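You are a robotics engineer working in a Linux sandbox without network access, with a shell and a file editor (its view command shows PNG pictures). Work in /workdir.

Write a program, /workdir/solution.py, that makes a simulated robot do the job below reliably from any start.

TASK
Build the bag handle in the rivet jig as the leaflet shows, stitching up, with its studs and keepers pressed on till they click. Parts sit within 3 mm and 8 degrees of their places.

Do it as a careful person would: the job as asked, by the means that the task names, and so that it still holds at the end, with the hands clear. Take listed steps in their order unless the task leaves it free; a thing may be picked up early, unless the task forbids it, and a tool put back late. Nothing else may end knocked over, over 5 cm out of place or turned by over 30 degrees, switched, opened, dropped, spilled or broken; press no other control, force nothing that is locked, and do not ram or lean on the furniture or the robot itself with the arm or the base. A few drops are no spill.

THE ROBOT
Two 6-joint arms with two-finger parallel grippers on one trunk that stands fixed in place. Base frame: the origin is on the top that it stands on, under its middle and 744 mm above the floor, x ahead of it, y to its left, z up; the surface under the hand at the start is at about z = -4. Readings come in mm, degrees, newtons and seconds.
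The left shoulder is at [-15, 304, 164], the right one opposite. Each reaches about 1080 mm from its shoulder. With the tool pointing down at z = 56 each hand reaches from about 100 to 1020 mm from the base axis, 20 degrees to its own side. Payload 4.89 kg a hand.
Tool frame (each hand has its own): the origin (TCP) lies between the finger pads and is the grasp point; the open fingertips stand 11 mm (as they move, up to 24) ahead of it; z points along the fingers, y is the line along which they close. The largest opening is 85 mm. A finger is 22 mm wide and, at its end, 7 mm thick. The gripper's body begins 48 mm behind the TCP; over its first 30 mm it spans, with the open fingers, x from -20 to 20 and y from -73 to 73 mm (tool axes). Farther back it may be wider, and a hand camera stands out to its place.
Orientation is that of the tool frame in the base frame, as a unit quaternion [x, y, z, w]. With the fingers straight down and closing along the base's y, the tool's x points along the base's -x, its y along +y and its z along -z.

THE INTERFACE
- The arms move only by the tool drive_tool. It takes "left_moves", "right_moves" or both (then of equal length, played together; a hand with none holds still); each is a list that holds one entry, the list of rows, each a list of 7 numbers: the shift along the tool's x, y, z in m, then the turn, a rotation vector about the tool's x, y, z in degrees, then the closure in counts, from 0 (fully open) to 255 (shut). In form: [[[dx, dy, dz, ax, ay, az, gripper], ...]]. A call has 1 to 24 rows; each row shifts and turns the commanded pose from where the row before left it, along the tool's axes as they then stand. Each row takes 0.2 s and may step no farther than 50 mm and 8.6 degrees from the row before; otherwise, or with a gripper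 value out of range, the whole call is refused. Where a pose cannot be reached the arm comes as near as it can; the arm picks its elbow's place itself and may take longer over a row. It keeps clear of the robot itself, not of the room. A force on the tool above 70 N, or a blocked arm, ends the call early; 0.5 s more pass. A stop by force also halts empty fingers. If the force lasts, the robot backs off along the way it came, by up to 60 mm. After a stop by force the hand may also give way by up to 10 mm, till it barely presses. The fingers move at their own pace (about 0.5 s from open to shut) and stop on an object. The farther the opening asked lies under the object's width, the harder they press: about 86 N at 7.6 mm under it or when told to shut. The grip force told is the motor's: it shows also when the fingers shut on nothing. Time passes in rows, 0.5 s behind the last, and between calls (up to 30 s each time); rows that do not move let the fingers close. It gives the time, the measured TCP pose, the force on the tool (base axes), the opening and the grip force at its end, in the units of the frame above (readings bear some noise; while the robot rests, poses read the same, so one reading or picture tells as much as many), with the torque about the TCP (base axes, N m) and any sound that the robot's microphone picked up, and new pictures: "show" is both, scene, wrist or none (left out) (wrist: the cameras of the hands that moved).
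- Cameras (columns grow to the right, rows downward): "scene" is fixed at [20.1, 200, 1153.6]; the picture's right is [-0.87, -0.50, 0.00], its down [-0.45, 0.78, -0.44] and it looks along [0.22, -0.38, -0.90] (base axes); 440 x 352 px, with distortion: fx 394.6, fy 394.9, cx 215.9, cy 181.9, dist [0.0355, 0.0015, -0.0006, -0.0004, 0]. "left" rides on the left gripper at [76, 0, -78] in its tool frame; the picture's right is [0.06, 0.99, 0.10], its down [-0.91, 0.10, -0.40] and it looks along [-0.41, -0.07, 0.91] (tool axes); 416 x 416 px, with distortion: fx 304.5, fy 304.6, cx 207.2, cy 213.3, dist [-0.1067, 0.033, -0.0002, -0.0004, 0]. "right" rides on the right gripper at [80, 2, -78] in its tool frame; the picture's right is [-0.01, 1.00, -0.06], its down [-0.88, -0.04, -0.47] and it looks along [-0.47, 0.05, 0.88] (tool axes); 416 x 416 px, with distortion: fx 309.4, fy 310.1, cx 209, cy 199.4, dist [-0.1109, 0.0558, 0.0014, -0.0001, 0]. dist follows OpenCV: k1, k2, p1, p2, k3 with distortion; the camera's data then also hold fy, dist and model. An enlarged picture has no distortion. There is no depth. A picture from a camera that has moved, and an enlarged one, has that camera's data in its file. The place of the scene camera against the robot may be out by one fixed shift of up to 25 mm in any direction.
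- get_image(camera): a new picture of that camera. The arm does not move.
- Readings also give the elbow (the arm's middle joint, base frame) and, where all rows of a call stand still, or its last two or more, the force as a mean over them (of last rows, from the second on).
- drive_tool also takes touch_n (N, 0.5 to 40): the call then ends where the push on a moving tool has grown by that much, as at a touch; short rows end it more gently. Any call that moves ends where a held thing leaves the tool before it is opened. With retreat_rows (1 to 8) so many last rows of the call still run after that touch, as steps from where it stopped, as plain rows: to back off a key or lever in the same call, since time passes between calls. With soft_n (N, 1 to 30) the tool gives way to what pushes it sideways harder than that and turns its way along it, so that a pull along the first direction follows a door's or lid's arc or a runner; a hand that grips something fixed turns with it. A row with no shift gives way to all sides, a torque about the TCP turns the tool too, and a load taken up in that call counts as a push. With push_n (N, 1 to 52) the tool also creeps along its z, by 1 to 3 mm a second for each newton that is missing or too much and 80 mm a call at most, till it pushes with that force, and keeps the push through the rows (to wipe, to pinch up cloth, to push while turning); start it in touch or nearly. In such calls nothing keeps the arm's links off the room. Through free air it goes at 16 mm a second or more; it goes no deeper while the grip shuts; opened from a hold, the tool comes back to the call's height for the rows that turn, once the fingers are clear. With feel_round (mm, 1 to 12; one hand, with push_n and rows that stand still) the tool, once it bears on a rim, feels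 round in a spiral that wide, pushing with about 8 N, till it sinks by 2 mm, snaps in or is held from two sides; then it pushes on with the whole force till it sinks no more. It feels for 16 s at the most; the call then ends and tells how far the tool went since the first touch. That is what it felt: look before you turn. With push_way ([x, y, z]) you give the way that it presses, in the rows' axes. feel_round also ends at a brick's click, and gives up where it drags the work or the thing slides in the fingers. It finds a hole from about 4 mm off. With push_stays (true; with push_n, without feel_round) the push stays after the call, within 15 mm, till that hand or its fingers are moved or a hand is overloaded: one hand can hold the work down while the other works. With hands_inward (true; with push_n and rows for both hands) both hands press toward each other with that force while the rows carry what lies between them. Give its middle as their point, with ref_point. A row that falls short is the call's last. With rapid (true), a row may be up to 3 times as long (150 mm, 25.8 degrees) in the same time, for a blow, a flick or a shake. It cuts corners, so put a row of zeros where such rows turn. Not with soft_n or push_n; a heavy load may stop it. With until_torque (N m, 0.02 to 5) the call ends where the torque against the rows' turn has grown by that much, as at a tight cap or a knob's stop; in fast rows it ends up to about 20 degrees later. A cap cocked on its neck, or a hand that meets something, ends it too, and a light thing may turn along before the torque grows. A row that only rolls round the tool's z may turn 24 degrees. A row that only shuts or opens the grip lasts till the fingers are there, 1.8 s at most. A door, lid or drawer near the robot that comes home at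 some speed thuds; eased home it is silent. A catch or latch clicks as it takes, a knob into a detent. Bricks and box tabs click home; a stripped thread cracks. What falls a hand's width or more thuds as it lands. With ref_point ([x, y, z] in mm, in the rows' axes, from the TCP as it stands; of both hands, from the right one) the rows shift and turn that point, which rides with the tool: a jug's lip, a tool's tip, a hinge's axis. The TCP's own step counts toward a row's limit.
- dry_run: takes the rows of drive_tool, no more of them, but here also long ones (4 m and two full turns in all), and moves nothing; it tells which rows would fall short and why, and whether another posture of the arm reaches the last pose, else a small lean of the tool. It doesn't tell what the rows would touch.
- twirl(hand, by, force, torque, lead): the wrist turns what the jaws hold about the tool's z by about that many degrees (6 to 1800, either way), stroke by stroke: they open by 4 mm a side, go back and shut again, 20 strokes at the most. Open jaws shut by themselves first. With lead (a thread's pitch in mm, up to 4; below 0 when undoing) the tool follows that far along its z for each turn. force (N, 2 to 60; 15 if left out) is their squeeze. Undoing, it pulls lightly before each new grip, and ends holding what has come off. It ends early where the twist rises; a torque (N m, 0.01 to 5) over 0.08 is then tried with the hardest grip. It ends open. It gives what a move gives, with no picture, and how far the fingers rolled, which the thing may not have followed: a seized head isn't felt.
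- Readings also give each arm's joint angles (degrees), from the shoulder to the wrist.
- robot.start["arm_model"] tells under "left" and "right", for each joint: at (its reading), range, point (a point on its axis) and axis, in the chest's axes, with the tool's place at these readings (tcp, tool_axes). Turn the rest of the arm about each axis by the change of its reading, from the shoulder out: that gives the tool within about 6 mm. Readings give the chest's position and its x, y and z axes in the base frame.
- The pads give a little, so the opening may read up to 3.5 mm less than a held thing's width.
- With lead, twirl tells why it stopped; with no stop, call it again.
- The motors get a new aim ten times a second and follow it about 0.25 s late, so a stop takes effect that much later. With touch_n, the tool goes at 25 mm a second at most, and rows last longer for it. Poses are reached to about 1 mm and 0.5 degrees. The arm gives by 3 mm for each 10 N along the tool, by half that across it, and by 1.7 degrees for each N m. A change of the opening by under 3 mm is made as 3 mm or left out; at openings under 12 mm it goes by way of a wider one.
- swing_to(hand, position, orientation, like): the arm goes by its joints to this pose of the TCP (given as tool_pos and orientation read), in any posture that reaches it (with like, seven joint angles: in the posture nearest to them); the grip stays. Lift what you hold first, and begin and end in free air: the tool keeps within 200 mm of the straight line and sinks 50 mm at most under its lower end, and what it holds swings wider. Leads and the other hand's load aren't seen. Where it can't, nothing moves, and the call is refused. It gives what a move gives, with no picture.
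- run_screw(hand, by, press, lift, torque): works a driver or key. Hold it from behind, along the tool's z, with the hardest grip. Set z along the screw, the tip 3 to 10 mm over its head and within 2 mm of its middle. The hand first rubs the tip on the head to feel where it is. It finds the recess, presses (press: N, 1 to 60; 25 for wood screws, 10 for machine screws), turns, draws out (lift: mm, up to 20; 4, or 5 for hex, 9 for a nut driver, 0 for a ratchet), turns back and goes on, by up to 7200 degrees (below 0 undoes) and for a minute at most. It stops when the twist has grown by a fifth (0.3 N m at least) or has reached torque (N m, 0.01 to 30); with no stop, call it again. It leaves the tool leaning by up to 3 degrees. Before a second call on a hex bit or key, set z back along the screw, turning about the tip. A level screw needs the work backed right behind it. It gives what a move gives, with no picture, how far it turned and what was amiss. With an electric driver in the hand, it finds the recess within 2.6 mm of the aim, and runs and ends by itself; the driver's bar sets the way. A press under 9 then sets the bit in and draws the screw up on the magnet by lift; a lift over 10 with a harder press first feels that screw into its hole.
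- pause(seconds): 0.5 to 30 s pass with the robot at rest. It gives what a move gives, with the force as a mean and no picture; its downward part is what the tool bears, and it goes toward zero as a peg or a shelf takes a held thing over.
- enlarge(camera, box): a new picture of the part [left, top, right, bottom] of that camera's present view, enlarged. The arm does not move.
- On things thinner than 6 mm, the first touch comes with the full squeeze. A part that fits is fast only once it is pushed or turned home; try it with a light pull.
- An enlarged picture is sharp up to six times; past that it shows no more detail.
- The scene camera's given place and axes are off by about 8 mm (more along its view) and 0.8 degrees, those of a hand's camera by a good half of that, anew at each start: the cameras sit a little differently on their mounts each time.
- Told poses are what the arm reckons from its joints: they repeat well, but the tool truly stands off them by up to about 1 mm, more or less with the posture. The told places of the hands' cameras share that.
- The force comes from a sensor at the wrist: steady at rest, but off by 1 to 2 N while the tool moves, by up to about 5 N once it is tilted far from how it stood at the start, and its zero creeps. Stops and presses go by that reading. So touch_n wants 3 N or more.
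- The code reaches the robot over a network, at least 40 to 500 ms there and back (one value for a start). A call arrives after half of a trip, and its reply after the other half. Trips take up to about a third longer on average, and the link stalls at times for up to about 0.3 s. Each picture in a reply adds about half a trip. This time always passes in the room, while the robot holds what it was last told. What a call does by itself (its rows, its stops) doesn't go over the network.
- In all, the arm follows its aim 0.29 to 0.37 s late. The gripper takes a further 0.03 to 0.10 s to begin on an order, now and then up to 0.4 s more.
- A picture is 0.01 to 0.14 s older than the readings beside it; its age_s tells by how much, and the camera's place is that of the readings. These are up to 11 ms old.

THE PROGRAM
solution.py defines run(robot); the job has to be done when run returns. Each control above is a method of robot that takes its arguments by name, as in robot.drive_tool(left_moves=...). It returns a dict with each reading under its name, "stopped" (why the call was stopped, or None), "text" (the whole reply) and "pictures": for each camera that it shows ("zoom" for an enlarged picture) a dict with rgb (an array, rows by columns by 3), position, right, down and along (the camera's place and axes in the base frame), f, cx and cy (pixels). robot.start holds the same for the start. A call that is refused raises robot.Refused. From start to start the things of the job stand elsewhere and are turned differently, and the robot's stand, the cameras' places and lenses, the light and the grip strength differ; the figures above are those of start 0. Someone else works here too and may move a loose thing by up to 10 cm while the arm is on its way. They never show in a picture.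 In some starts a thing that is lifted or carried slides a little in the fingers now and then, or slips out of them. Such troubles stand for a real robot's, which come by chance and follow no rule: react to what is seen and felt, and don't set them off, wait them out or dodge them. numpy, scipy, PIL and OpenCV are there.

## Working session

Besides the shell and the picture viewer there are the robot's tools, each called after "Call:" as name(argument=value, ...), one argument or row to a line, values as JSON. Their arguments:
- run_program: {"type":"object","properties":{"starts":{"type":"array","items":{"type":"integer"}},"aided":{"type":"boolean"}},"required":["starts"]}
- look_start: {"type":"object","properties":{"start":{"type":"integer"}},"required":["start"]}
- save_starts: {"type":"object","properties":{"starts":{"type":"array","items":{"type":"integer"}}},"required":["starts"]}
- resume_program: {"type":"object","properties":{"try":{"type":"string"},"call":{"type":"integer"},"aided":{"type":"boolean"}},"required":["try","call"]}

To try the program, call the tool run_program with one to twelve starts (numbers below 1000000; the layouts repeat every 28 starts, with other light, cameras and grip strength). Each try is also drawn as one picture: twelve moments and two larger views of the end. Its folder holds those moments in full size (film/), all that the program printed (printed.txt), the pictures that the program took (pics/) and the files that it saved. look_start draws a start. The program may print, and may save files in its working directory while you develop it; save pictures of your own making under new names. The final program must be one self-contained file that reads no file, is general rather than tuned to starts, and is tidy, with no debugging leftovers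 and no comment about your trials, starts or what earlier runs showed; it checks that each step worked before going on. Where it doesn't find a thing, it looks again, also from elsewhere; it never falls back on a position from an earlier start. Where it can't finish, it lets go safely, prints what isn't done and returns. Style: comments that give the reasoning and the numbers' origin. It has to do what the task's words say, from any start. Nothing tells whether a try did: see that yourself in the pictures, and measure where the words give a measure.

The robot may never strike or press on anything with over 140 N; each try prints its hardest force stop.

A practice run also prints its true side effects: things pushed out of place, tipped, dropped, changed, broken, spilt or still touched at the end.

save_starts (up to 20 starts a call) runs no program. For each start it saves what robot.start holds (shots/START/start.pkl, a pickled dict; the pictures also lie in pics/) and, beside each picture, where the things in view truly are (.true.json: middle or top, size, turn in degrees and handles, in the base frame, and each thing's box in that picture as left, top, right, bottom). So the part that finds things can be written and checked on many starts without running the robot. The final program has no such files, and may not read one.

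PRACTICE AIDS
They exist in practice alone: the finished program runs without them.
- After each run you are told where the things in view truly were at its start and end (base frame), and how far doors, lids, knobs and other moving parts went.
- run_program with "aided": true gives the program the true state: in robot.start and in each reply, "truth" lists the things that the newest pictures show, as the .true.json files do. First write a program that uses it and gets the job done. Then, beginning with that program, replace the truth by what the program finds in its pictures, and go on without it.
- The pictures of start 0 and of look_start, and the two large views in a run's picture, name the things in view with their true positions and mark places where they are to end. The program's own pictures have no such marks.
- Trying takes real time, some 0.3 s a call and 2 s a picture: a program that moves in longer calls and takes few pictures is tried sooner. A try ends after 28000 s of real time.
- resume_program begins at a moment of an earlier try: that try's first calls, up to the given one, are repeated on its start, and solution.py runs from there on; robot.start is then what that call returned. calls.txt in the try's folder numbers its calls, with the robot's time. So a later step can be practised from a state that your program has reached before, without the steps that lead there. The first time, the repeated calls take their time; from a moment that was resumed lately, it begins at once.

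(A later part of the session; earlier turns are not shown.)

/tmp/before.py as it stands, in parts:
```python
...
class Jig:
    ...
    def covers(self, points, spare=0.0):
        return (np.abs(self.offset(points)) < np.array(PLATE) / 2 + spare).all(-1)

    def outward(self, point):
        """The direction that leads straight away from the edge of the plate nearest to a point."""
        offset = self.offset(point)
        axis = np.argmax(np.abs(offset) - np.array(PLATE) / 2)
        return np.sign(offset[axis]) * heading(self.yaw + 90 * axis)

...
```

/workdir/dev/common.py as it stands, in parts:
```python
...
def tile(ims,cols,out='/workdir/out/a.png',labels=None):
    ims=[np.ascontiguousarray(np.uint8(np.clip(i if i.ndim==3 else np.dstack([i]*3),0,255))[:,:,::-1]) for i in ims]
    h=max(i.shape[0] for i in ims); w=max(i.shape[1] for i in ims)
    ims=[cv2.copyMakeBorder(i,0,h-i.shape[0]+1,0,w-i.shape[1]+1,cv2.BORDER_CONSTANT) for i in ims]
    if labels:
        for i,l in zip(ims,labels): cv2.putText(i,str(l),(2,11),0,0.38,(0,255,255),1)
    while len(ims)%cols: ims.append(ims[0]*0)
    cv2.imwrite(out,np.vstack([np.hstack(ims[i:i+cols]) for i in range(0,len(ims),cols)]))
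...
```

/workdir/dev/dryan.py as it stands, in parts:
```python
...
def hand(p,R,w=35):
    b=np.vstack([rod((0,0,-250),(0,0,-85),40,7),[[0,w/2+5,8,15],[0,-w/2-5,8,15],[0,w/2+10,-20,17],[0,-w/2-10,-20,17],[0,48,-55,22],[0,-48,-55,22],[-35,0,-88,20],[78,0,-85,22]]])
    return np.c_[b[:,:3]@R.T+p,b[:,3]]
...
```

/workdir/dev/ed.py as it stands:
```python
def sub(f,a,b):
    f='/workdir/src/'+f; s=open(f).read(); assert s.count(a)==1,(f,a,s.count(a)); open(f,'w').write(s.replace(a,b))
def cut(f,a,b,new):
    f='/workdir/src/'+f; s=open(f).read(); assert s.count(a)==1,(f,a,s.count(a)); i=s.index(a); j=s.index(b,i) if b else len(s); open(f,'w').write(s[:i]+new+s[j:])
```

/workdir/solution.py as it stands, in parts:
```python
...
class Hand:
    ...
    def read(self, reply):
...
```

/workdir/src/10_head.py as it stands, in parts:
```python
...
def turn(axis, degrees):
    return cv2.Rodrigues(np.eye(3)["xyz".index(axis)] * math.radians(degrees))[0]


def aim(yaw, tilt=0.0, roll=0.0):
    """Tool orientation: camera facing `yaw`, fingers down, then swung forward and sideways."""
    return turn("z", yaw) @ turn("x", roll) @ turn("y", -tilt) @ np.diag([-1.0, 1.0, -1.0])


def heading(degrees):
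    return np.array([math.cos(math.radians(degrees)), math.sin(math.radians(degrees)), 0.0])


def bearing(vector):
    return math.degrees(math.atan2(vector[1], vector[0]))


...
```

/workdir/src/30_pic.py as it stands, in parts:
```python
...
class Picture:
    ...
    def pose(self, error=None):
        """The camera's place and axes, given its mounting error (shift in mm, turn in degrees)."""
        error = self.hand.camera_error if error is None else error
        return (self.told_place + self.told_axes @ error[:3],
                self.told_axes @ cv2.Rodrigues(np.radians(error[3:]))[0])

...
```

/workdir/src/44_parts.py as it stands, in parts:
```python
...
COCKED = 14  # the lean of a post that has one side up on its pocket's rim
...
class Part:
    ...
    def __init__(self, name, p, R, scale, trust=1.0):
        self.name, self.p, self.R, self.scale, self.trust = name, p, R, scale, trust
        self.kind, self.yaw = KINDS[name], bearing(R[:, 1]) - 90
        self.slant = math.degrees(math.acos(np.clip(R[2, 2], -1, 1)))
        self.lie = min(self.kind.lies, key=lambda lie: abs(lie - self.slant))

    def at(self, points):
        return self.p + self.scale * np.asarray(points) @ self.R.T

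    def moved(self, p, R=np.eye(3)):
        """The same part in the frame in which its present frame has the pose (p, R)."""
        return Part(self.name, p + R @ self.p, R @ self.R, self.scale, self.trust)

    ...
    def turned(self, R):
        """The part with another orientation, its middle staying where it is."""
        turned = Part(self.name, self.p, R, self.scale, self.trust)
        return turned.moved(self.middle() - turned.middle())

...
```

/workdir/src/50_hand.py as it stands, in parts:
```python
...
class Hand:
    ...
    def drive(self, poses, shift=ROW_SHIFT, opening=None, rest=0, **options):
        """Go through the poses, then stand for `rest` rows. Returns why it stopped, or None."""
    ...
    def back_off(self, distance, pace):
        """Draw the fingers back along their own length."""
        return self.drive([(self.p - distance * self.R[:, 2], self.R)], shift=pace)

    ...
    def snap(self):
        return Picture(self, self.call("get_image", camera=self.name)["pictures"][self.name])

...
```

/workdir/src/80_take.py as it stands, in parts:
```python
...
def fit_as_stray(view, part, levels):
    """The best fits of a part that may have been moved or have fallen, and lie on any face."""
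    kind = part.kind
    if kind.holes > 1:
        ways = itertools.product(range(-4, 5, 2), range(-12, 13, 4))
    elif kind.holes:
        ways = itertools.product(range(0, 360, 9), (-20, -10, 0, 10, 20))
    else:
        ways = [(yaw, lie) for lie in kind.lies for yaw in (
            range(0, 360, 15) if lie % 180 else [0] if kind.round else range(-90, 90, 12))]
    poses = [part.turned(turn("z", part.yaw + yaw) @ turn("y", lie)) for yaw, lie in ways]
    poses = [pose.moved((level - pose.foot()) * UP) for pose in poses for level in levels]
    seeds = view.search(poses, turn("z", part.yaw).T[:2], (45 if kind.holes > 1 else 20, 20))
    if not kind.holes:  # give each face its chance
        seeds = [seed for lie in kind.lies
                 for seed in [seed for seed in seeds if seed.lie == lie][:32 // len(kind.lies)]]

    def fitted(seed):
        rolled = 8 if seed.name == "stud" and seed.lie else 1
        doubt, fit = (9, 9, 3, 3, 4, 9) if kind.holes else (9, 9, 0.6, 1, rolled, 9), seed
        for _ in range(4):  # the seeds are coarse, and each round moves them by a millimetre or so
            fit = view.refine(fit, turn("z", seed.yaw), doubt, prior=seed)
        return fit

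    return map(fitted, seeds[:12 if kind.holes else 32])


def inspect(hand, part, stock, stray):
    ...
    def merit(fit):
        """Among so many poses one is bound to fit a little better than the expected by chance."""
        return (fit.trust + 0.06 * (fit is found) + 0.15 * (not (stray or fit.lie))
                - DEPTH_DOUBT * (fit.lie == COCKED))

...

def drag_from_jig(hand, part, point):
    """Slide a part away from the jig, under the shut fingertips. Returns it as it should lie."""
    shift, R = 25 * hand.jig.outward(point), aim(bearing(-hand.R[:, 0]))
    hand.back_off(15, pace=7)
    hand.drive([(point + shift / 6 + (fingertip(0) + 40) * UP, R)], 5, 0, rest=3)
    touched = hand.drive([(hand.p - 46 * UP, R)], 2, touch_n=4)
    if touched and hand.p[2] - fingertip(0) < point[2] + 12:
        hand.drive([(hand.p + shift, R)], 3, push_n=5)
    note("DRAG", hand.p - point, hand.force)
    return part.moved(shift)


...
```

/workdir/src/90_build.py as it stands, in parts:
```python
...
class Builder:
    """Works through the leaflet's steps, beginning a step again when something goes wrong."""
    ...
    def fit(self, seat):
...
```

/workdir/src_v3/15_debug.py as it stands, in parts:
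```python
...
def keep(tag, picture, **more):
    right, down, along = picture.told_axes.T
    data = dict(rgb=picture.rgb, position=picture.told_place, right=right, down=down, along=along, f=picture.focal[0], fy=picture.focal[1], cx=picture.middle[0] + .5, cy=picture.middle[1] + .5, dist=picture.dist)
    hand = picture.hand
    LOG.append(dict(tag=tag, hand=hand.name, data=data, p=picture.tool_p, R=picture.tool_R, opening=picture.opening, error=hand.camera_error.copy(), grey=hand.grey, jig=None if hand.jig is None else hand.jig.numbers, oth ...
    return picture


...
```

Call:
run_program(
  starts=[251,252,253,254,255,256,257,258,259,260,261,262],
)

```text
start 251: the program ran to its end; ended at 897 s after 549 calls; force stops 0; side effects: none; picture: runs/052_start251/film.png
truly, at the start (base frame, mm): beige lining strip middle [344.0, 334.0, 15.0], turned 160.0 degrees; red core strip middle [372.0, 388.0, 15.0], turned -32.0 degrees; stitched black top strip middle [326.0, 265.0, 15.0], turned -19.0 degrees; brown ring tab middle [26.0, -132.0, 15.0], turned -92.0 degrees; brown ring tab middle [92.0, -148.0, 15.0], turned -80.0 degrees; brass rivet post middle [421.0, -383.0, 5.0], turned 68.0 degrees; brass keeper middle [169.0, -522.0, 1.0], turned -89.0 degrees; brass keeper middle [226.0, -384.0, 1.0], turned 93.0 degrees; silver dome stud middle [344.0, -158.0, 2.0], turned 7.0 degrees; silver dome stud middle [294.0, -433.0, 2.0], turned -43.0 degrees; silver dome stud middle [290.0, -147.0, 2.0], turned 88.0 degrees; silver dome stud middle [304.0, -44.0, 2.0], turned 166.0 degrees; leaflet middle [584.0, -28.0, 136.0], turned -105.0 degrees; leather rest middle [345.0, 328.0, 5.0], turned -110.0 degrees
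truly, at the end (base frame, mm): beige lining strip middle [217.0, -27.0, 18.0], turned 76.0 degrees; red core strip middle [217.0, -27.0, 21.0], turned -104.0 degrees; stitched black top strip middle [217.0, -27.0, 25.0], turned -104.0 degrees; brown ring tab middle [249.0, 100.0, 21.0], turned 77.0 degrees; brown ring tab middle [186.0, -153.0, 21.0], turned -104.0 degrees; brass keeper middle [237.0, 51.0, 23.0], turned -104.0 degrees; brass keeper middle [198.0, -106.0, 23.0], turned 76.0 degrees; silver dome stud middle [190.0, -136.0, 33.0], turned 98.0 degrees; silver dome stud middle [217.0, -28.0, 33.0], turned -22.0 degrees; silver dome stud middle [245.0, 81.0, 33.0], turned 105.0 degrees; silver dome stud middle [230.0, 22.0, 33.0], turned 133.0 degrees; silver dome stud middle [205.0, -77.0, 33.0], turned -22.0 degrees; leather rest middle [345.0, 328.0, 5.0], turned -110.0 degrees
The handle is built; all studs and keepers have clicked.

start 252: the program ran to its end; ended at 1340 s after 750 calls; force stops 0; side effects: none; picture: runs/052_start252/film.png
truly, at the start (base frame, mm): beige lining strip middle [420.0, 214.0, 17.0], turned 50.0 degrees; red core strip middle [346.0, 316.0, 17.0], turned -127.0 degrees; stitched black top strip middle [384.0, 266.0, 17.0], turned -137.0 degrees; brown ring tab middle [317.0, -383.0, 15.0], turned -98.0 degrees; brown ring tab middle [378.0, -392.0, 15.0], turned -98.0 degrees; brass rivet post middle [468.0, -329.0, 5.0], turned -49.0 degrees; brass rivet post middle [407.0, -88.0, 5.0], turned -83.0 degrees; brass rivet post middle [276.0, -321.0, 5.0], turned 56.0 degrees; brass rivet post middle [214.0, -49.0, 5.0], turned -142.0 degrees; brass keeper middle [390.0, -241.0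, 2.0], turned -147.0 degrees; brass keeper middle [304.0, -513.0, 2.0], turned -131.0 degrees; silver dome stud middle [195.0, -86.0, 2.0], turned -107.0 degrees; silver dome stud middle [367.0, 110.0, 2.0], turned -179.0 degrees; silver dome stud middle [512.0, -419.0, 2.0], turned 68.0 degrees; silver dome stud middle [478.0, -237.0, 2.0], turned 97.0 degrees; leaflet middle [637.0, -40.0, 119.0], turned -89.0 degrees
truly, at the end (base frame, mm): beige lining strip middle [310.0, -70.0, 20.0], turned -90.0 degrees; stitched black top strip middle [310.0, -70.0, 27.0], turned -90.0 degrees; brown ring tab middle [310.0, -212.0, 23.0], turned -91.0 degrees; brown ring tab middle [310.0, 71.0, 23.0], turned 90.0 degrees; brass keeper middle [310.0, -159.0, 25.0], turned -90.0 degrees; brass keeper middle [309.0, 18.0, 25.0], turned -90.0 degrees; silver dome stud middle [310.0, -192.0, 36.0], turned -140.0 degrees; silver dome stud middle [310.0, 51.0, 36.0], turned -79.0 degrees; silver dome stud middle [311.0, -126.0, 36.0], turned 78.0 degrees; silver dome stud middle [310.0, -15.0, 36.0], turned 178.0 degrees; silver dome stud middle [310.0, -71.0, 36.0], turned 117.0 degrees; tab rest middle [348.0, -385.0, 4.0], turned -98.0 degrees; leather rest middle [382.0, 266.0, 5.0], turned -55.0 degrees
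Trying again: the beige strip is not seen in its seat.
Trying again: the dome stud slipped out of the fingers.
The handle is built; all studs and keepers have clicked.

start 253: the program ran to its end; ended at 1180 s after 623 calls; force stops 0; side effects: none; picture: runs/052_start253/film.png
truly, at the start (base frame, mm): stitched black top strip middle [231.0, 293.0, 12.0], turned -159.0 degrees; red core strip middle [209.0, 345.0, 12.0], turned -162.0 degrees; beige lining strip middle [249.0, 229.0, 12.0], turned 13.0 degrees; brown ring tab middle [311.0, -393.0, 12.0], turned -64.0 degrees; brown ring tab middle [367.0, -355.0, 12.0], turned -63.0 degrees; brass rivet post middle [385.0, -91.0, 2.0], turned -113.0 degrees; brass rivet post middle [414.0, -452.0, 2.0], turned -13.0 degrees; brass rivet post middle [279.0, -551.0, 2.0], turned 115.0 degrees; brass rivet post middle [613.0, -335.0, 2.0], turned -150.0 degrees; brass rivet post middle [231.0, -321.0, 2.0], turned 23.0 degrees; brass keeper middle [335.0, 115.0, -2.0], turned 4.0 degrees; brass keeper middle [557.0, -408.0, -2.0], turned 5.0 degrees; silver dome stud middle [359.0, -152.0, -1.0], turned -131.0 degrees; silver dome stud middle [422.0, -230.0, -1.0], turned 172.0 degrees; silver dome stud middle [541.0, -309.0, -1.0], turned 142.0 degrees; silver dome stud middle [463.0, -111.0, -1.0], turned 56.0 degrees
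truly, at the end (base frame, mm): stitched black top strip middle [282.0, -65.0, 17.0], turned -78.0 degrees; beige lining strip middle [282.0, -65.0, 24.0], turned -78.0 degrees; brown ring tab middle [252.0, 79.0, 21.0], turned 102.0 degrees; brown ring tab middle [311.0, -209.0, 21.0], turned -78.0 degrees; brass rivet post middle [257.0, 58.0, 22.0], turned -157.0 degrees; brass rivet post middle [282.0, -66.0, 22.0], turned -111.0 degrees; brass rivet post middle [294.0, -122.0, 22.0], turned 43.0 degrees; brass keeper middle [300.0, -155.0, 23.0], turned -79.0 degrees; brass keeper middle [263.0, 25.0, 23.0], turned 102.0 degrees; silver dome stud middle [270.0, -9.0, 33.0], turned -42.0 degrees; silver dome stud middle [294.0, -122.0, 33.0], turned -151.0 degrees; silver dome stud middle [257.0, 58.0, 33.0], turned 164.0 degrees; silver dome stud middle [282.0, -66.0, 33.0], turned 65.0 degrees; silver dome stud middle [308.0, -189.0, 33.0], turned -74.0 degrees; tab rest middle [338.0, -367.0, 1.0], turned -63.0 degrees; leather rest middle [229.0, 289.0, 1.0], turned -72.0 degrees
Trying again: the rivet post is not seen in its seat.
The handle is built; all studs and keepers have clicked.

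start 254: the program ran to its end; ended at 836 s after 510 calls; force stops 2, the hardest at 70 N; side effects: none; picture: runs/052_start254/film.png
truly, at the start (base frame, mm): stitched black top strip middle [464.0, 377.0, 20.0], turned -174.0 degrees; red core strip middle [466.0, 432.0, 20.0], turned 1.0 degrees; beige lining strip middle [462.0, 314.0, 20.0], turned 177.0 degrees; brown ring tab middle [249.0, -215.0, 19.0], turned -93.0 degrees; brown ring tab middle [314.0, -210.0, 19.0], turned -99.0 degrees; brass rivet post middle [516.0, -146.0, 10.0], turned 62.0 degrees; brass keeper middle [359.0, -263.0, 6.0], turned 83.0 degrees; brass keeper middle [136.0, -180.0, 6.0], turned 57.0 degrees; silver dome stud middle [111.0, 11.0, 6.0], turned 100.0 degrees; silver dome stud middle [464.0, 117.0, 6.0], turned 97.0 degrees; silver dome stud middle [385.0, -37.0, 6.0], turned -23.0 degrees; silver dome stud middle [425.0, 51.0, 6.0], turned 13.0 degrees; silver dome stud middle [383.0, -227.0, 6.0], turned 171.0 degrees; leaflet middle [654.0, -22.0, 125.0], turned -95.0 degrees; tab rest middle [283.0, -202.0, 8.0], turned -99.0 degrees; leather rest middle [462.0, 375.0, 9.0], turned -94.0 degrees
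truly, at the end (base frame, mm): stitched black top strip middle [305.0, 80.0, 25.0], turned 86.0 degrees; red core strip middle [304.0, 80.0, 29.0], turned -94.0 degrees; beige lining strip middle [305.0, 79.0, 32.0], turned 86.0 degrees; brown ring tab middle [294.0, -70.0, 29.0], turned -94.0 degrees; brown ring tab middle [315.0, 229.0, 29.0], turned 86.0 degrees; brass rivet post middle [301.0, 21.0, 30.0], turned -108.0 degrees; brass rivet post middle [309.0, 138.0, 30.0], turned -103.0 degrees; brass rivet post middle [314.0, 207.0, 30.0], turned 31.0 degrees; brass keeper middle [298.0, -15.0, 31.0], turned 86.0 degrees; brass keeper middle [311.0, 172.0, 31.0], turned 86.0 degrees; silver dome stud middle [314.0, 207.0, 42.0], turned 107.0 degrees; silver dome stud middle [301.0, 21.0, 42.0], turned 71.0 degrees; silver dome stud middle [305.0, 79.0, 42.0], turned -25.0 degrees; silver dome stud middle [296.0, -49.0, 42.0], turned 76.0 degrees; silver dome stud middle [309.0, 138.0, 42.0], turned -132.0 degrees; leather rest middle [462.0, 375.0, 9.0], turned -94.0 degrees
The handle is built; all studs and keepers have clicked.

start 255: the program ran to its end; ended at 860 s after 513 calls; force stops 0; side effects: none; picture: runs/052_start255/film.png
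truly, at the start (base frame, mm): beige lining strip middle [247.0, 255.0, 19.0], turned -177.0 degrees; red core strip middle [248.0, 372.0, 19.0], turned -178.0 degrees; stitched black top strip middle [239.0, 312.0, 19.0], turned -169.0 degrees; brown ring tab middle [395.0, -351.0, 18.0], turned -45.0 degrees; brown ring tab middle [441.0, -305.0, 18.0], turned -22.0 degrees; brass rivet post middle [416.0, -141.0, 8.0], turned -131.0 degrees; brass rivet post middle [253.0, -366.0, 8.0], turned -110.0 degrees; brass rivet post middle [500.0, -63.0, 8.0], turned -5.0 degrees; brass rivet post middle [462.0, -484.0, 8.0], turned -157.0 degrees; brass keeper middle [539.0, -270.0, 4.0], turned -26.0 degrees; brass keeper middle [292.0, -472.0, 4.0], turned 141.0 degrees; silver dome stud middle [286.0, -333.0, 5.0], turned 119.0 degrees; silver dome stud middle [567.0, -311.0, 5.0], turned -42.0 degrees; silver dome stud middle [664.0, -354.0, 5.0], turned -116.0 degrees; silver dome stud middle [118.0, -151.0, 5.0], turned 22.0 degrees; silver dome stud middle [383.0, -496.0, 5.0], turned -28.0 degrees
truly, at the end (base frame, mm): beige lining strip middle [295.0, -57.0, 23.0], turned 101.0 degrees; red core strip middle [295.0, -57.0, 26.0], turned 101.0 degrees; stitched black top strip middle [295.0, -57.0, 30.0], turned 101.0 degrees; brown ring tab middle [320.0, -196.0, 26.0], turned -81.0 degrees; brown ring tab middle [269.0, 83.0, 26.0], turned 101.0 degrees; brass keeper middle [279.0, 29.0, 28.0], turned -79.0 degrees; silver dome stud middle [318.0, -176.0, 38.0], turned 34.0 degrees; silver dome stud middle [273.0, 62.0, 38.0], turned 147.0 degrees; tab rest middle [414.0, -331.0, 8.0], turned -45.0 degrees; leather rest middle [243.0, 313.0, 8.0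], turned -92.0 degrees
The handle is built; all studs and keepers have clicked.

start 256: the program ran to its end; ended at 1216 s after 681 calls; force stops 1, the hardest at 70 N; side effects: none; picture: runs/052_start256/film.png
truly, at the start (base frame, mm): beige lining strip middle [370.0, 411.0, 19.0], turned -1.0 degrees; red core strip middle [370.0, 467.0, 19.0], turned -175.0 degrees; stitched black top strip middle [362.0, 345.0, 19.0], turned 173.0 degrees; brown ring tab middle [205.0, -223.0, 19.0], turned -108.0 degrees; brown ring tab middle [265.0, -242.0, 19.0], turned -108.0 degrees; brass rivet post middle [382.0, -184.0, 9.0], turned 17.0 degrees; brass rivet post middle [395.0, -71.0, 9.0], turned -38.0 degrees; brass keeper middle [441.0, -20.0, 5.0], turned -132.0 degrees; brass keeper middle [128.0, 0.0, 5.0], turned -106.0 degrees; silver dome stud middle [421.0, -207.0, 6.0], turned -132.0 degrees; leaflet middle [622.0, -63.0, 143.0], turned -94.0 degrees; leather rest middle [366.0, 406.0, 9.0], turned -92.0 degrees
truly, at the end (base frame, mm): beige lining strip middle [275.0, 56.0, 23.0], turned -98.0 degrees; red core strip middle [275.0, 56.0, 27.0], turned 82.0 degrees; stitched black top strip middle [275.0, 55.0, 30.0], turned 82.0 degrees; brown ring tab middle [294.0, 192.0, 27.0], turned 82.0 degrees; brown ring tab middle [255.0, -81.0, 27.0], turned -98.0 degrees; brass rivet post middle [258.0, -62.0, 28.0], turned 4.0 degrees; brass rivet post middle [267.0, 2.0, 28.0], turned 26.0 degrees; brass rivet post middle [282.0, 109.0, 28.0], turned 172.0 degrees; brass rivet post middle [274.0, 55.0, 28.0], turned -26.0 degrees; brass keeper middle [262.0, -30.0, 29.0], turned -98.0 degrees; brass keeper middle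 [287.0, 141.0, 29.0], turned -97.0 degrees; silver dome stud middle [291.0, 172.0, 38.0], turned 104.0 degrees; silver dome stud middle [274.0, 55.0, 38.0], turned -59.0 degrees; silver dome stud middle [282.0, 109.0, 38.0], turned -25.0 degrees; leather rest middle [366.0, 406.0, 9.0], turned -92.0 degrees; tab rest middle [236.0, -230.0, 8.0], turned -108.0 degrees
Trying again: the rivet post could not be got between the fingers.
The handle is built; all studs and keepers have clicked.

start 257: the program ran to its end; ended at 2814 s after 1346 calls; force stops 0; side effects: none; picture: runs/052_start257/film.png
truly, at the start (base frame, mm): stitched black top strip middle [373.0, 496.0, 19.0], turned 31.0 degrees; red core strip middle [358.0, 553.0, 19.0], turned -161.0 degrees; beige lining strip middle [397.0, 437.0, 19.0], turned 26.0 degrees; brown ring tab middle [229.0, -189.0, 18.0], turned -111.0 degrees; brown ring tab middle [287.0, -228.0, 18.0], turned -99.0 degrees; brass rivet post middle [437.0, 8.0, 9.0], turned 117.0 degrees; brass rivet post middle [425.0, -153.0, 9.0], turned -34.0 degrees; brass keeper middle [447.0, -109.0, 5.0], turned -14.0 degrees; brass keeper middle [493.0, -224.0, 5.0], turned -131.0 degrees; silver dome stud middle [388.0, -108.0, 6.0], turned -90.0 degrees; silver dome stud middle [424.0, 79.0, 6.0], turned -63.0 degrees; silver dome stud middle [301.0, -376.0, 6.0], turned -149.0 degrees; silver dome stud middle [419.0, -304.0, 6.0], turned -129.0 degrees; leaflet middle [636.0, 183.0, 131.0], turned -80.0 degrees; leather rest middle [376.0, 497.0, 8.0], turned -68.0 degrees
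truly, at the end (base frame, mm): stitched black top strip middle [280.0, 114.0, 23.0], turned -86.0 degrees; red core strip middle [279.0, 113.0, 26.0], turned 94.0 degrees; beige lining strip middle [410.0, 473.0, 19.0], turned -11.0 degrees; brown ring tab middle [308.0, -242.0, 8.0], turned -111.0 degrees; brown ring tab middle [289.0, -27.0, 26.0], turned -86.0 degrees; brass keeper middle [447.0, -109.0, 5.0], turned -14.0 degrees; brass keeper middle [493.0, -224.0, 5.0], turned -131.0 degrees; silver dome stud middle [301.0, -376.0, 6.0], turned -149.0 degrees; silver dome stud middle [419.0, -304.0, 6.0], turned -129.0 degrees; leather rest middle [376.0, 497.0, 8.0], turned -68.0 degrees; tab rest middle [268.0, -202.0, 8.0], turned -112.0 degrees; leaflet middle [636.0, 183.0, 131.0], turned -80.0 degrees
Trying again: the rivet post slipped out of the fingers.
Trying again: the stitched strip slipped out of the fingers.
Trying again: the stitched strip slipped out of the fingers.
Trying again: the stitched strip lay with its stitching down.
Trying again: the stitched strip slipped out of the fingers.
Trying again: the stitched strip slipped out of the fingers.
Trying again: the ring tab slipped out of the fingers.
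Trying again: the ring tab could not be got between the fingers.
Trying again: the ring tab could not be got between the fingers.
Trying again: the ring tab could not be got between the fingers.
Trying again: the ring tab could not be got between the fingers.
The handle is not finished: no ring tab was found. Still to be fitted: 1 x ring tab, 1 x beige strip, 5 x dome stud, 2 x keeper.

start 258: the program ran to its end; ended at 966 s after 569 calls; force stops 0; side effects: none; picture: runs/052_start258/film.png
truly, at the start (base frame, mm): beige lining strip middle [315.0, 396.0, 19.0], turned -8.0 degrees; red core strip middle [324.0, 515.0, 19.0], turned 178.0 degrees; stitched black top strip middle [318.0, 451.0, 19.0], turned -13.0 degrees; brown ring tab middle [52.0, -121.0, 18.0], turned -146.0 degrees; brown ring tab middle [113.0, -147.0, 18.0], turned -131.0 degrees; brass rivet post middle [421.0, 249.0, 8.0], turned 37.0 degrees; brass rivet post middle [441.0, 212.0, 8.0], turned 33.0 degrees; brass rivet post middle [35.0, -199.0, 8.0], turned -105.0 degrees; brass keeper middle [178.0, -178.0, 4.0], turned 163.0 degrees; brass keeper middle [368.0, 84.0, 4.0], turned -3.0 degrees; silver dome stud middle [138.0, 95.0, 5.0], turned -173.0 degrees; silver dome stud middle [387.0, -44.0, 5.0], turned -75.0 degrees; silver dome stud middle [74.0, -12.0, 5.0], turned 161.0 degrees; silver dome stud middle [328.0, -155.0, 5.0], turned -116.0 degrees; leaflet middle [568.0, -12.0, 131.0], turned -102.0 degrees; leather rest middle [319.0, 452.0, 8.0], turned -93.0 degrees
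truly, at the end (base frame, mm): beige lining strip middle [267.0, 106.0, 21.0], turned -101.0 degrees; red core strip middle [267.0, 106.0, 25.0], turned 79.0 degrees; stitched black top strip middle [267.0, 106.0, 28.0], turned 79.0 degrees; brown ring tab middle [294.0, 239.0, 25.0], turned 79.0 degrees; brown ring tab middle [240.0, -27.0, 25.0], turned -101.0 degrees; brass rivet post middle [244.0, -7.0, 26.0], turned -102.0 degrees; brass keeper middle [250.0, 23.0, 27.0], turned -101.0 degrees; brass keeper middle [284.0, 189.0, 27.0], turned 79.0 degrees; silver dome stud middle [267.0, 106.0, 37.0], turned -174.0 degrees; silver dome stud middle [277.0, 158.0, 37.0], turned -152.0 degrees; silver dome stud middle [244.0, -7.0, 37.0], turned -71.0 degrees; silver dome stud middle [289.0, 220.0, 37.0], turned 120.0 degrees; silver dome stud middle [256.0, 54.0, 37.0], turned -66.0 degrees; leather rest middle [319.0, 452.0, 8.0], turned -93.0 degrees
Trying again: the rivet post could not be got between the fingers.
The handle is built; all studs and keepers have clicked.

start 259: the program ran to its end; ended at 1197 s after 622 calls; force stops 0; side effects: none; picture: runs/052_start259/film.png
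truly, at the start (base frame, mm): beige lining strip middle [264.0, 261.0, 11.0], turned 173.0 degrees; red core strip middle [274.0, 380.0, 11.0], turned -21.0 degrees; stitched black top strip middle [266.0, 316.0, 11.0], turned 176.0 degrees; brown ring tab middle [266.0, -263.0, 11.0], turned -103.0 degrees; brown ring tab middle [327.0, -277.0, 11.0], turned -103.0 degrees; brass rivet post middle [409.0, 81.0, 2.0], turned 103.0 degrees; brass rivet post middle [358.0, 29.0, 2.0], turned 106.0 degrees; brass rivet post middle [435.0, -150.0, 2.0], turned 120.0 degrees; brass rivet post middle [190.0, -22.0, 2.0], turned -101.0 degrees; brass keeper middle [482.0, -343.0, -2.0], turned -137.0 degrees; silver dome stud middle [402.0, -314.0, -1.0], turned 22.0 degrees; silver dome stud middle [372.0, -64.0, -1.0], turned 70.0 degrees; silver dome stud middle [369.0, -153.0, -1.0], turned 157.0 degrees; silver dome stud middle [196.0, -102.0, -1.0], turned 105.0 degrees; leaflet middle [640.0, -20.0, 126.0], turned -94.0 degrees; tab rest middle [297.0, -267.0, 1.0], turned -103.0 degrees
truly, at the end (base frame, mm): stitched black top strip middle [281.0, -5.0, 23.0], turned 93.0 degrees; brown ring tab middle [273.0, 132.0, 19.0], turned 93.0 degrees; brown ring tab middle [288.0, -143.0, 19.0], turned -87.0 degrees; brass keeper middle [276.0, 81.0, 21.0], turned 93.0 degrees; brass keeper middle [285.0, -91.0, 21.0], turned -87.0 degrees; silver dome stud middle [278.0, 48.0, 31.0], turned 103.0 degrees; silver dome stud middle [274.0, 112.0, 31.0], turned -165.0 degrees; silver dome stud middle [281.0, -5.0, 31.0], turned 165.0 degrees; silver dome stud middle [284.0, -59.0, 31.0], turned -168.0 degrees; silver dome stud middle [287.0, -123.0, 31.0], turned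 30.0 degrees; leather rest middle [267.0, 318.0, 1.0], turned -93.0 degrees; tab rest middle [297.0, -267.0, 1.0], turned -103.0 degrees
The handle is built; all studs and keepers have clicked.

start 260: the program ran to its end; ended at 1270 s after 746 calls; force stops 0; side effects: none; picture: runs/052_start260/film.png
truly, at the start (base frame, mm): beige lining strip middle [221.0, 173.0, 9.0], turned -18.0 degrees; red core strip middle [254.0, 297.0, 9.0], turned 177.0 degrees; stitched black top strip middle [241.0, 233.0, 9.0], turned -19.0 degrees; brown ring tab middle [398.0, -423.0, 10.0], turned -51.0 degrees; brass rivet post middle [460.0, -208.0, 0.0], turned 137.0 degrees; brass rivet post middle [389.0, -217.0, 0.0], turned -140.0 degrees; brass keeper middle [394.0, -159.0, -4.0], turned 53.0 degrees; brass keeper middle [448.0, -135.0, -4.0], turned -98.0 degrees; silver dome stud middle [422.0, -496.0, -3.0], turned -59.0 degrees; leaflet middle [606.0, 7.0, 126.0], turned -81.0 degrees; tab rest middle [373.0, -440.0, -1.0], turned -51.0 degrees
truly, at the end (base frame, mm): beige lining strip middle [261.0, -112.0, 14.0], turned -76.0 degrees; red core strip middle [262.0, -112.0, 18.0], turned 104.0 degrees; stitched black top strip middle [262.0, -112.0, 21.0], turned -76.0 degrees; brown ring tab middle [227.0, 27.0, 18.0], turned 104.0 degrees; brown ring tab middle [296.0, -251.0, 18.0], turned -76.0 degrees; brass keeper middle [240.0, -25.0, 20.0], turned -76.0 degrees; brass keeper middle [283.0, -199.0, 20.0], turned -76.0 degrees; silver dome stud middle [275.0, -166.0, 30.0], turned -43.0 degrees; silver dome stud middle [291.0, -230.0, 30.0], turned 78.0 degrees; silver dome stud middle [232.0, 8.0, 30.0], turned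 29.0 degrees; silver dome stud middle [247.0, -57.0, 30.0], turned 70.0 degrees; tab rest middle [379.0, -440.0, -1.0], turned -51.0 degrees; leather rest middle [236.0, 232.0, -1.0], turned -107.0 degrees
Trying again: the rivet post slipped out of the fingers.
Trying again: the ring tab slipped out of the fingers.
Trying again: the keeper slipped out of the fingers.
Trying again: the keeper slipped out of the fingers.
The handle is built; all studs and keepers have clicked.

start 261: the program ran to its end; ended at 941 s after 550 calls; force stops 1, the hardest at 70 N; side effects: none; picture: runs/052_start261/film.png
truly, at the start (base frame, mm): beige lining strip middle [488.0, 324.0, 11.0], turned -176.0 degrees; red core strip middle [484.0, 394.0, 11.0], turned 8.0 degrees; stitched black top strip middle [484.0, 268.0, 11.0], turned -180.0 degrees; brown ring tab middle [93.0, -138.0, 10.0], turned -135.0 degrees; brown ring tab middle [137.0, -181.0, 10.0], turned -135.0 degrees; brass rivet post middle [331.0, -48.0, 1.0], turned -176.0 degrees; brass rivet post middle [378.0, -208.0, 1.0], turned -129.0 degrees; brass keeper middle [291.0, -254.0, -3.0], turned 48.0 degrees; brass keeper middle [233.0, 85.0, -3.0], turned 11.0 degrees; silver dome stud middle [404.0, 123.0, -2.0], turned 9.0 degrees; silver dome stud middle [279.0, -194.0, -2.0], turned 52.0 degrees; silver dome stud middle [453.0, 47.0, -2.0], turned 176.0 degrees; silver dome stud middle [411.0, -279.0, -2.0], turned 8.0 degrees; leaflet middle [630.0, -35.0, 115.0], turned -93.0 degrees; leather rest middle [487.0, 328.0, 0.0], turned -90.0 degrees
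truly, at the end (base frame, mm): beige lining strip middle [282.0, 37.0, 16.0], turned 78.0 degrees; red core strip middle [282.0, 37.0, 20.0], turned -102.0 degrees; stitched black top strip middle [282.0, 36.0, 24.0], turned -102.0 degrees; brown ring tab middle [250.0, -110.0, 20.0], turned -102.0 degrees; brown ring tab middle [314.0, 183.0, 20.0], turned 78.0 degrees; brass rivet post middle [282.0, 36.0, 21.0], turned -150.0 degrees; brass keeper middle [262.0, -56.0, 22.0], turned 78.0 degrees; brass keeper middle [302.0, 127.0, 22.0], turned -102.0 degrees; silver dome stud middle [270.0, -21.0, 33.0], turned -11.0 degrees; silver dome stud middle [309.0, 162.0, 33.0], turned -7.0 degrees; silver dome stud middle [294.0, 94.0, 33.0], turned 79.0 degrees; silver dome stud middle [255.0, -89.0, 33.0], turned 106.0 degrees; silver dome stud middle [282.0, 36.0, 33.0], turned 47.0 degrees; leather rest middle [487.0, 328.0, 0.0], turned -90.0 degrees
The handle is built; all studs and keepers have clicked.

start 262: the program ran to its end; ended at 891 s after 568 calls; force stops 1, the hardest at 71 N; side effects: none; picture: runs/052_start262/film.png
truly, at the start (base frame, mm): beige lining strip middle [310.0, 463.0, 12.0], turned -172.0 degrees; red core strip middle [302.0, 521.0, 12.0], turned 0.0 degrees; stitched black top strip middle [307.0, 398.0, 12.0], turned 3.0 degrees; brown ring tab middle [167.0, -78.0, 13.0], turned -111.0 degrees; brass rivet post middle [437.0, -323.0, 2.0], turned 123.0 degrees; brass rivet post middle [353.0, 229.0, 2.0], turned -72.0 degrees; brass rivet post middle [427.0, -182.0, 2.0], turned -105.0 degrees; brass rivet post middle [368.0, -99.0, 2.0], turned 115.0 degrees; brass keeper middle [413.0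, 142.0, -1.0], turned -77.0 degrees; silver dome stud middle [355.0, -271.0, 0.0], turned 20.0 degrees; silver dome stud middle [381.0, -67.0, 0.0], turned 93.0 degrees; silver dome stud middle [535.0, -240.0, 0.0], turned 63.0 degrees; silver dome stud middle [405.0, 74.0, 0.0], turned 103.0 degrees; leaflet middle [609.0, 124.0, 132.0], turned -81.0 degrees
truly, at the end (base frame, mm): beige lining strip middle [279.0, 113.0, 16.0], turned 93.0 degrees; red core strip middle [280.0, 113.0, 19.0], turned -87.0 degrees; stitched black top strip middle [280.0, 113.0, 22.0], turned 93.0 degrees; brown ring tab middle [272.0, 243.0, 19.0], turned 93.0 degrees; brass keeper middle [275.0, 193.0, 21.0], turned 93.0 degrees; brass keeper middle [284.0, 32.0, 21.0], turned -87.0 degrees; silver dome stud middle [282.0, 62.0, 30.0], turned 18.0 degrees; silver dome stud middle [276.0, 164.0, 30.0], turned 129.0 degrees; silver dome stud middle [273.0, 224.0, 30.0], turned 43.0 degrees; silver dome stud middle [280.0, 113.0, 30.0], turned 122.0 degrees; silver dome stud middle [285.0, 2.0, 30.0], turned -106.0 degrees; leather rest middle [306.0, 462.0, 2.0], turned -86.0 degrees; leaflet middle [609.0, 124.0, 132.0], turned -81.0 degrees
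Trying again: the dome stud did not click on.
The handle is built; all studs and keepers have clicked.
```

```bash
cd /workdir && cp solution.py /workdir/dev/final_052.py; ls runs/052_start257/pics | grep png | wc -l; ls runs/052_start257/pics | tail -4; ls runs/052_start257/film; cat > /tmp/z.py <<'EOF'
exec(open('/workdir/dev/common.py').read())
run=sys.argv[1]; P=np.array(eval(sys.argv[2]),float); ims=[];lab=[]
for f in sorted(glob.glob(f'/workdir/runs/{run}/pics/*zoom*.json'),key=lambda f:int(os.path.basename(f).split('_')[0])):
    d=json.load(open(f)); v=P-np.array(d['position']); z=v@d['along']
    u=d['cx']+d['f']*(v@d['right'])/z; w=d['cy']+d['f']*(v@d['down'])/z
    if 0<z<260 and 20<u<396 and 20<w<396:
        ims.append(cv2.resize(cv2.imread(f[:-5]+'.png')[...,::-1],(300,300),interpolation=cv2.INTER_AREA)); lab.append(os.path.basename(f)[:-5])
print(lab); tile(ims[:20],5,labels=lab[:20])
EOF
python3 /tmp/z.py 052_start257 308,-242,8
```

```text
305
987_zoom.json
987_zoom.png
997_right.json
997_right.png
00_0s.png
01_80s.png
02_136s.png
03_280s.png
04_439s.png
05_753s.png
06_930s.png
07_1274s.png
08_1572s.png
09_2148s.png
10_2511s.png
11_2814s.png
['615_zoom', '622_zoom', '691_zoom', '698_zoom', '704_zoom', '731_zoom', '787_zoom', '795_zoom', '801_zoom', '818_zoom', '823_zoom', '826_zoom', '829_zoom', '849_zoom', '933_zoom', '987_zoom', '1003_zoom', '1006_zoom', '1021_zoom', '1055_zoom', '1103_zoom', '1106_zoom', '1122_zoom', '1229_zoom']
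```

View /workdir/out/a.png

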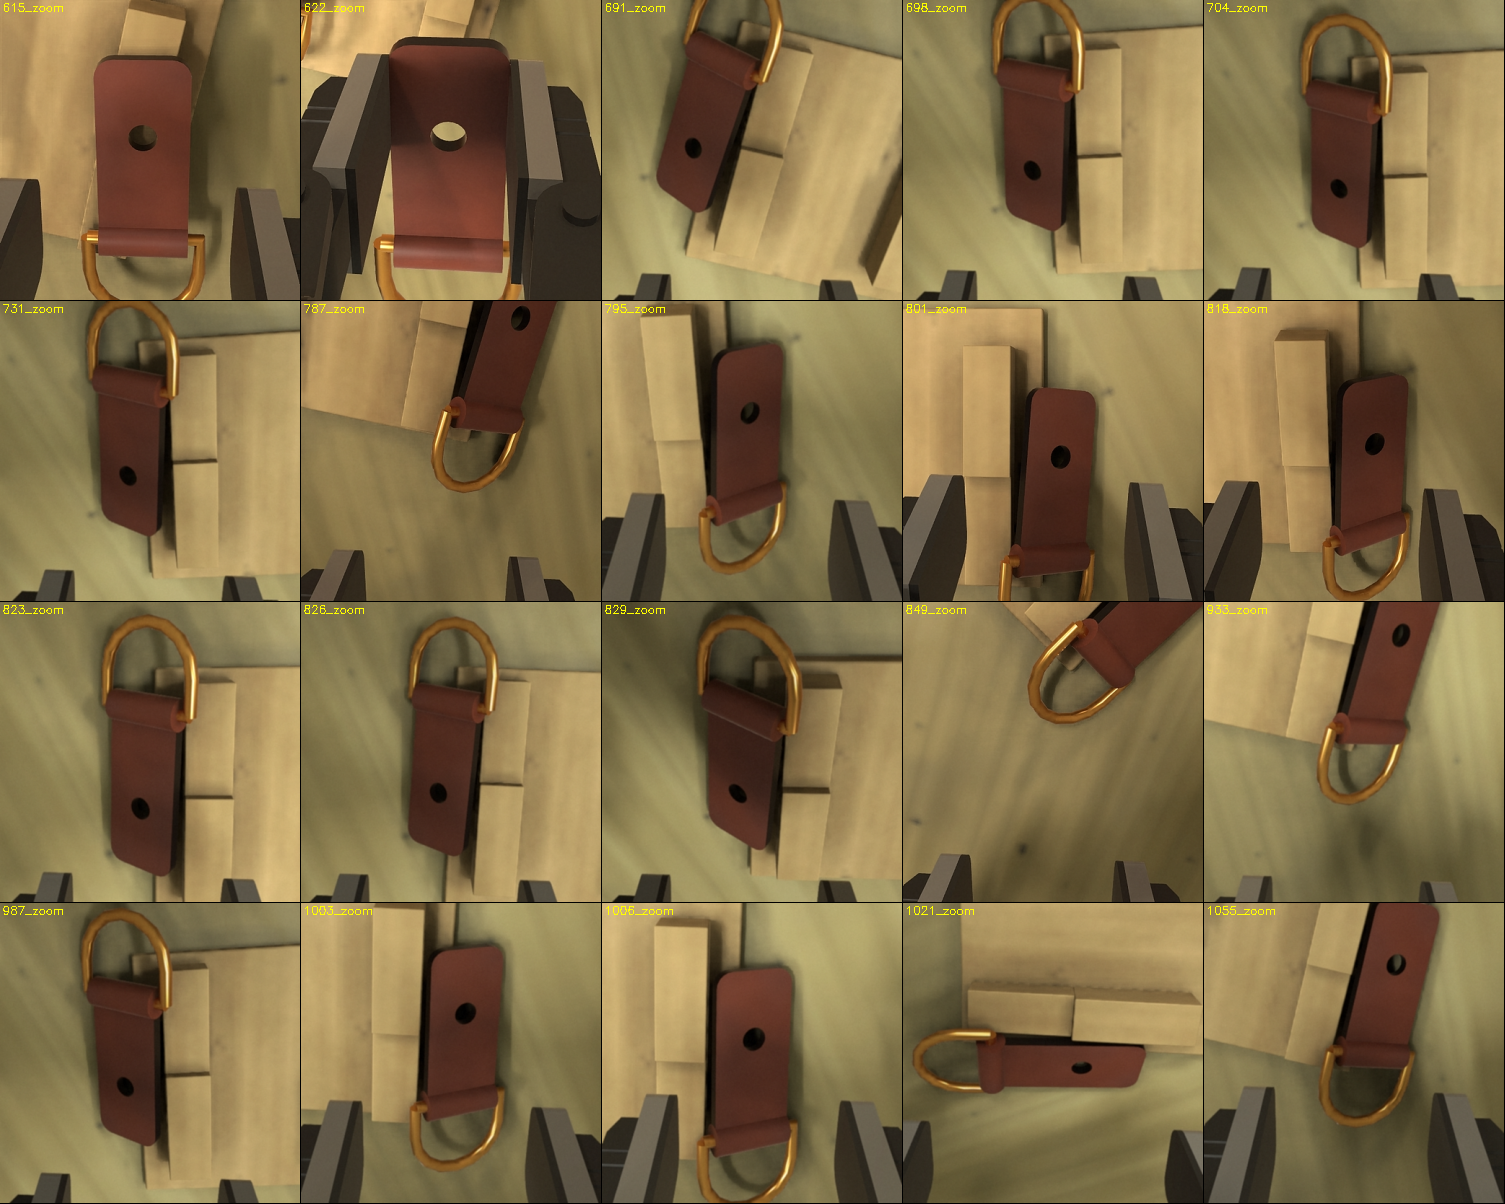

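```bash
cd /workdir && cat > /tmp/e5.py <<'EOF'
exec(open('/workdir/dev/ed.py').read())
sub('44_parts.py','''        self.lie = min(self.kind.lies, key=lambda lie: abs(lie - self.slant))
''','''        self.lie = min(self.kind.lies, key=lambda lie: abs(lie - self.slant))
        # Leather with one long edge up on something: the jig's plate alone makes it lean by 0.3.
        self.propped = bool(self.kind.holes) and abs(R[2, 1]) > 0.2
''')
cut('80_take.py','''    if kind.holes > 1:
        ways = itertools.product(range(-4, 5, 2)''','''    poses = [pose.moved((level''','''    if kind.holes > 1:
        ways = list(itertools.product(range(-4, 5, 2), range(-12, 13, 4)))
    elif kind.holes:
        ways = list(itertools.product(range(0, 360, 9), (-20, -10, 0, 10, 20)))
    else:
        ways = [(yaw, lie) for lie in kind.lies for yaw in (
            range(0, 360, 15) if lie % 180 else [0] if kind.round else range(-90, 90, 12))]
    poses = [part.turned(turn("z", part.yaw + yaw) @ turn("y", lie)) for yaw, lie in ways]
    if kind.holes:
        poses += [part.turned(turn("z", part.yaw + yaw) @ turn("x", lean))
                  for yaw, lie in ways if not lie for lean in (-48, -34, -20, 20, 34, 48)]
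''')
sub('80_take.py','''DEPTH_DOUBT * (fit.lie == COCKED))''','''DEPTH_DOUBT * (fit.lie == COCKED or fit.propped))''')
cut('80_take.py','def drag_from_jig','''    hand.drive([(point + shift / 6''','''def way_out(part, point, stock):
    """The way to slide a part that cannot be gripped: off what props it, or away from the jig."""
    if part.propped:
        return heading(bearing(part.R[:, 2]))
    if stock.jig.covers(point, 35):
        return stock.jig.outward(point)
    # What else hems it in is not known, so any way is tried that keeps off the table's edges.
    return heading(bearing(stock.jig.middle - point) + stock.dice.uniform(-90, 90))


def slide_clear(hand, part, point, stock):
    """Slide a part a little way, under the shut fingertips. Returns it as it should then lie."""
    shift, R = 25 * way_out(part, point, stock), aim(bearing(-hand.R[:, 0]))
    hand.back_off(15, pace=7)
''')
EOF
python3 /tmp/e5.py; cat > dev/main_c.py <<'EOF'
_run = run
def _stop(self):
    keep("survey", self.picker.hand.snap(), built=[])
Builder.build = _stop
def run(robot):
    global QUIET
    QUIET = True
    try:
        _run(robot)
    finally:
        pickle.dump(LOG, open('log.pkl', 'wb')); pickle.dump(TRACE, open('trace.pkl', 'wb')); open('notes.txt', 'w').write('\n'.join(NOTES) + '\n')
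EOF
dev/mk.sh dev/main_c.py; sed -n '660,705p' runs/052_start257/calls.txt | cut -c1-110 | grep -v dry_run; cat runs/052_start257/pics/698_zoom.json
```

```text
660 1200.1 s get_image
662 1206.3 s drive_tool
664 1209.9 s drive_tool
665 1210.2 s get_image
667 1217.2 s drive_tool
668 1220.5 s drive_tool
669 1220.8 s get_image
671 1226.2 s drive_tool
672 1226.5 s enlarge
674 1236.2 s drive_tool
675 1241.3 s drive_tool
677 1247.3 s drive_tool
678 1249.4 s drive_tool
679 1249.8 s get_image
681 1255.3 s drive_tool
682 1255.6 s enlarge
684 1264.2 s drive_tool
686 1270.2 s drive_tool
687 1273.8 s drive_tool
688 1274.2 s get_image
690 1278.0 s drive_tool
692 1281.8 s drive_tool
693 1282.1 s get_image
695 1289.3 s drive_tool
696 1291.6 s drive_tool
697 1292.0 s enlarge
699 1302.2 s drive_tool
700 1303.3 s drive_tool
701 1303.6 s get_image
703 1310.6 s drive_tool
704 1312.7 s drive_tool
705 1313.0 s get_image
{"position": [270.9, -282.1, 176.6], "right": [-0.8995, 0.4351, -0.0396], "down": [0.3949, 0.8486, 0.352], "along": [0.1867, 0.301, -0.9352], "f": 708.6, "cx": 167.1, "cy": 195.5, "age_s": 0.043}
```

Call:
run_program(
  starts=[257],
)

```text
start 257: the program ran to its end; ended at 113 s after 79 calls; force stops 0; side effects: none; picture: runs/053_start257/film.png
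truly, at the start (base frame, mm): stitched black top strip middle [373.0, 496.0, 19.0], turned 31.0 degrees; red core strip middle [358.0, 553.0, 19.0], turned -161.0 degrees; beige lining strip middle [397.0, 437.0, 19.0], turned 26.0 degrees; brown ring tab middle [229.0, -189.0, 18.0], turned -111.0 degrees; brown ring tab middle [287.0, -228.0, 18.0], turned -99.0 degrees; brass rivet post middle [437.0, 8.0, 9.0], turned 117.0 degrees; brass rivet post middle [425.0, -153.0, 9.0], turned -34.0 degrees; brass keeper middle [447.0, -109.0, 5.0], turned -14.0 degrees; brass keeper middle [493.0, -224.0, 5.0], turned -131.0 degrees; silver dome stud middle [388.0, -108.0, 6.0], turned -90.0 degrees; silver dome stud middle [424.0, 79.0, 6.0], turned -63.0 degrees; silver dome stud middle [301.0, -376.0, 6.0], turned -149.0 degrees; silver dome stud middle [419.0, -304.0, 6.0], turned -129.0 degrees; leaflet middle [636.0, 183.0, 131.0], turned -80.0 degrees; leather rest middle [376.0, 497.0, 8.0], turned -68.0 degrees
truly, at the end (base frame, mm): stitched black top strip middle [373.0, 496.0, 19.0], turned 31.0 degrees; red core strip middle [358.0, 553.0, 19.0], turned -161.0 degrees; beige lining strip middle [397.0, 437.0, 19.0], turned 26.0 degrees; brown ring tab middle [229.0, -189.0, 18.0], turned -111.0 degrees; brown ring tab middle [287.0, -228.0, 18.0], turned -99.0 degrees; brass keeper middle [447.0, -109.0, 5.0], turned -14.0 degrees; brass keeper middle [493.0, -224.0, 5.0], turned -131.0 degrees; silver dome stud middle [424.0, 79.0, 6.0], turned -63.0 degrees; silver dome stud middle [301.0, -376.0, 6.0], turned -149.0 degrees; silver dome stud middle [419.0, -304.0, 6.0], turned -129.0 degrees; silver dome stud middle [354.0, 111.0, 6.0], turned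 97.0 degrees; leather rest middle [376.0, 497.0, 8.0], turned -68.0 degrees; tab rest middle [258.0, -197.0, 8.0], turned -111.0 degrees; leaflet middle [636.0, 183.0, 131.0], turned -80.0 degrees
The handle is built; all studs and keepers have clicked.
```

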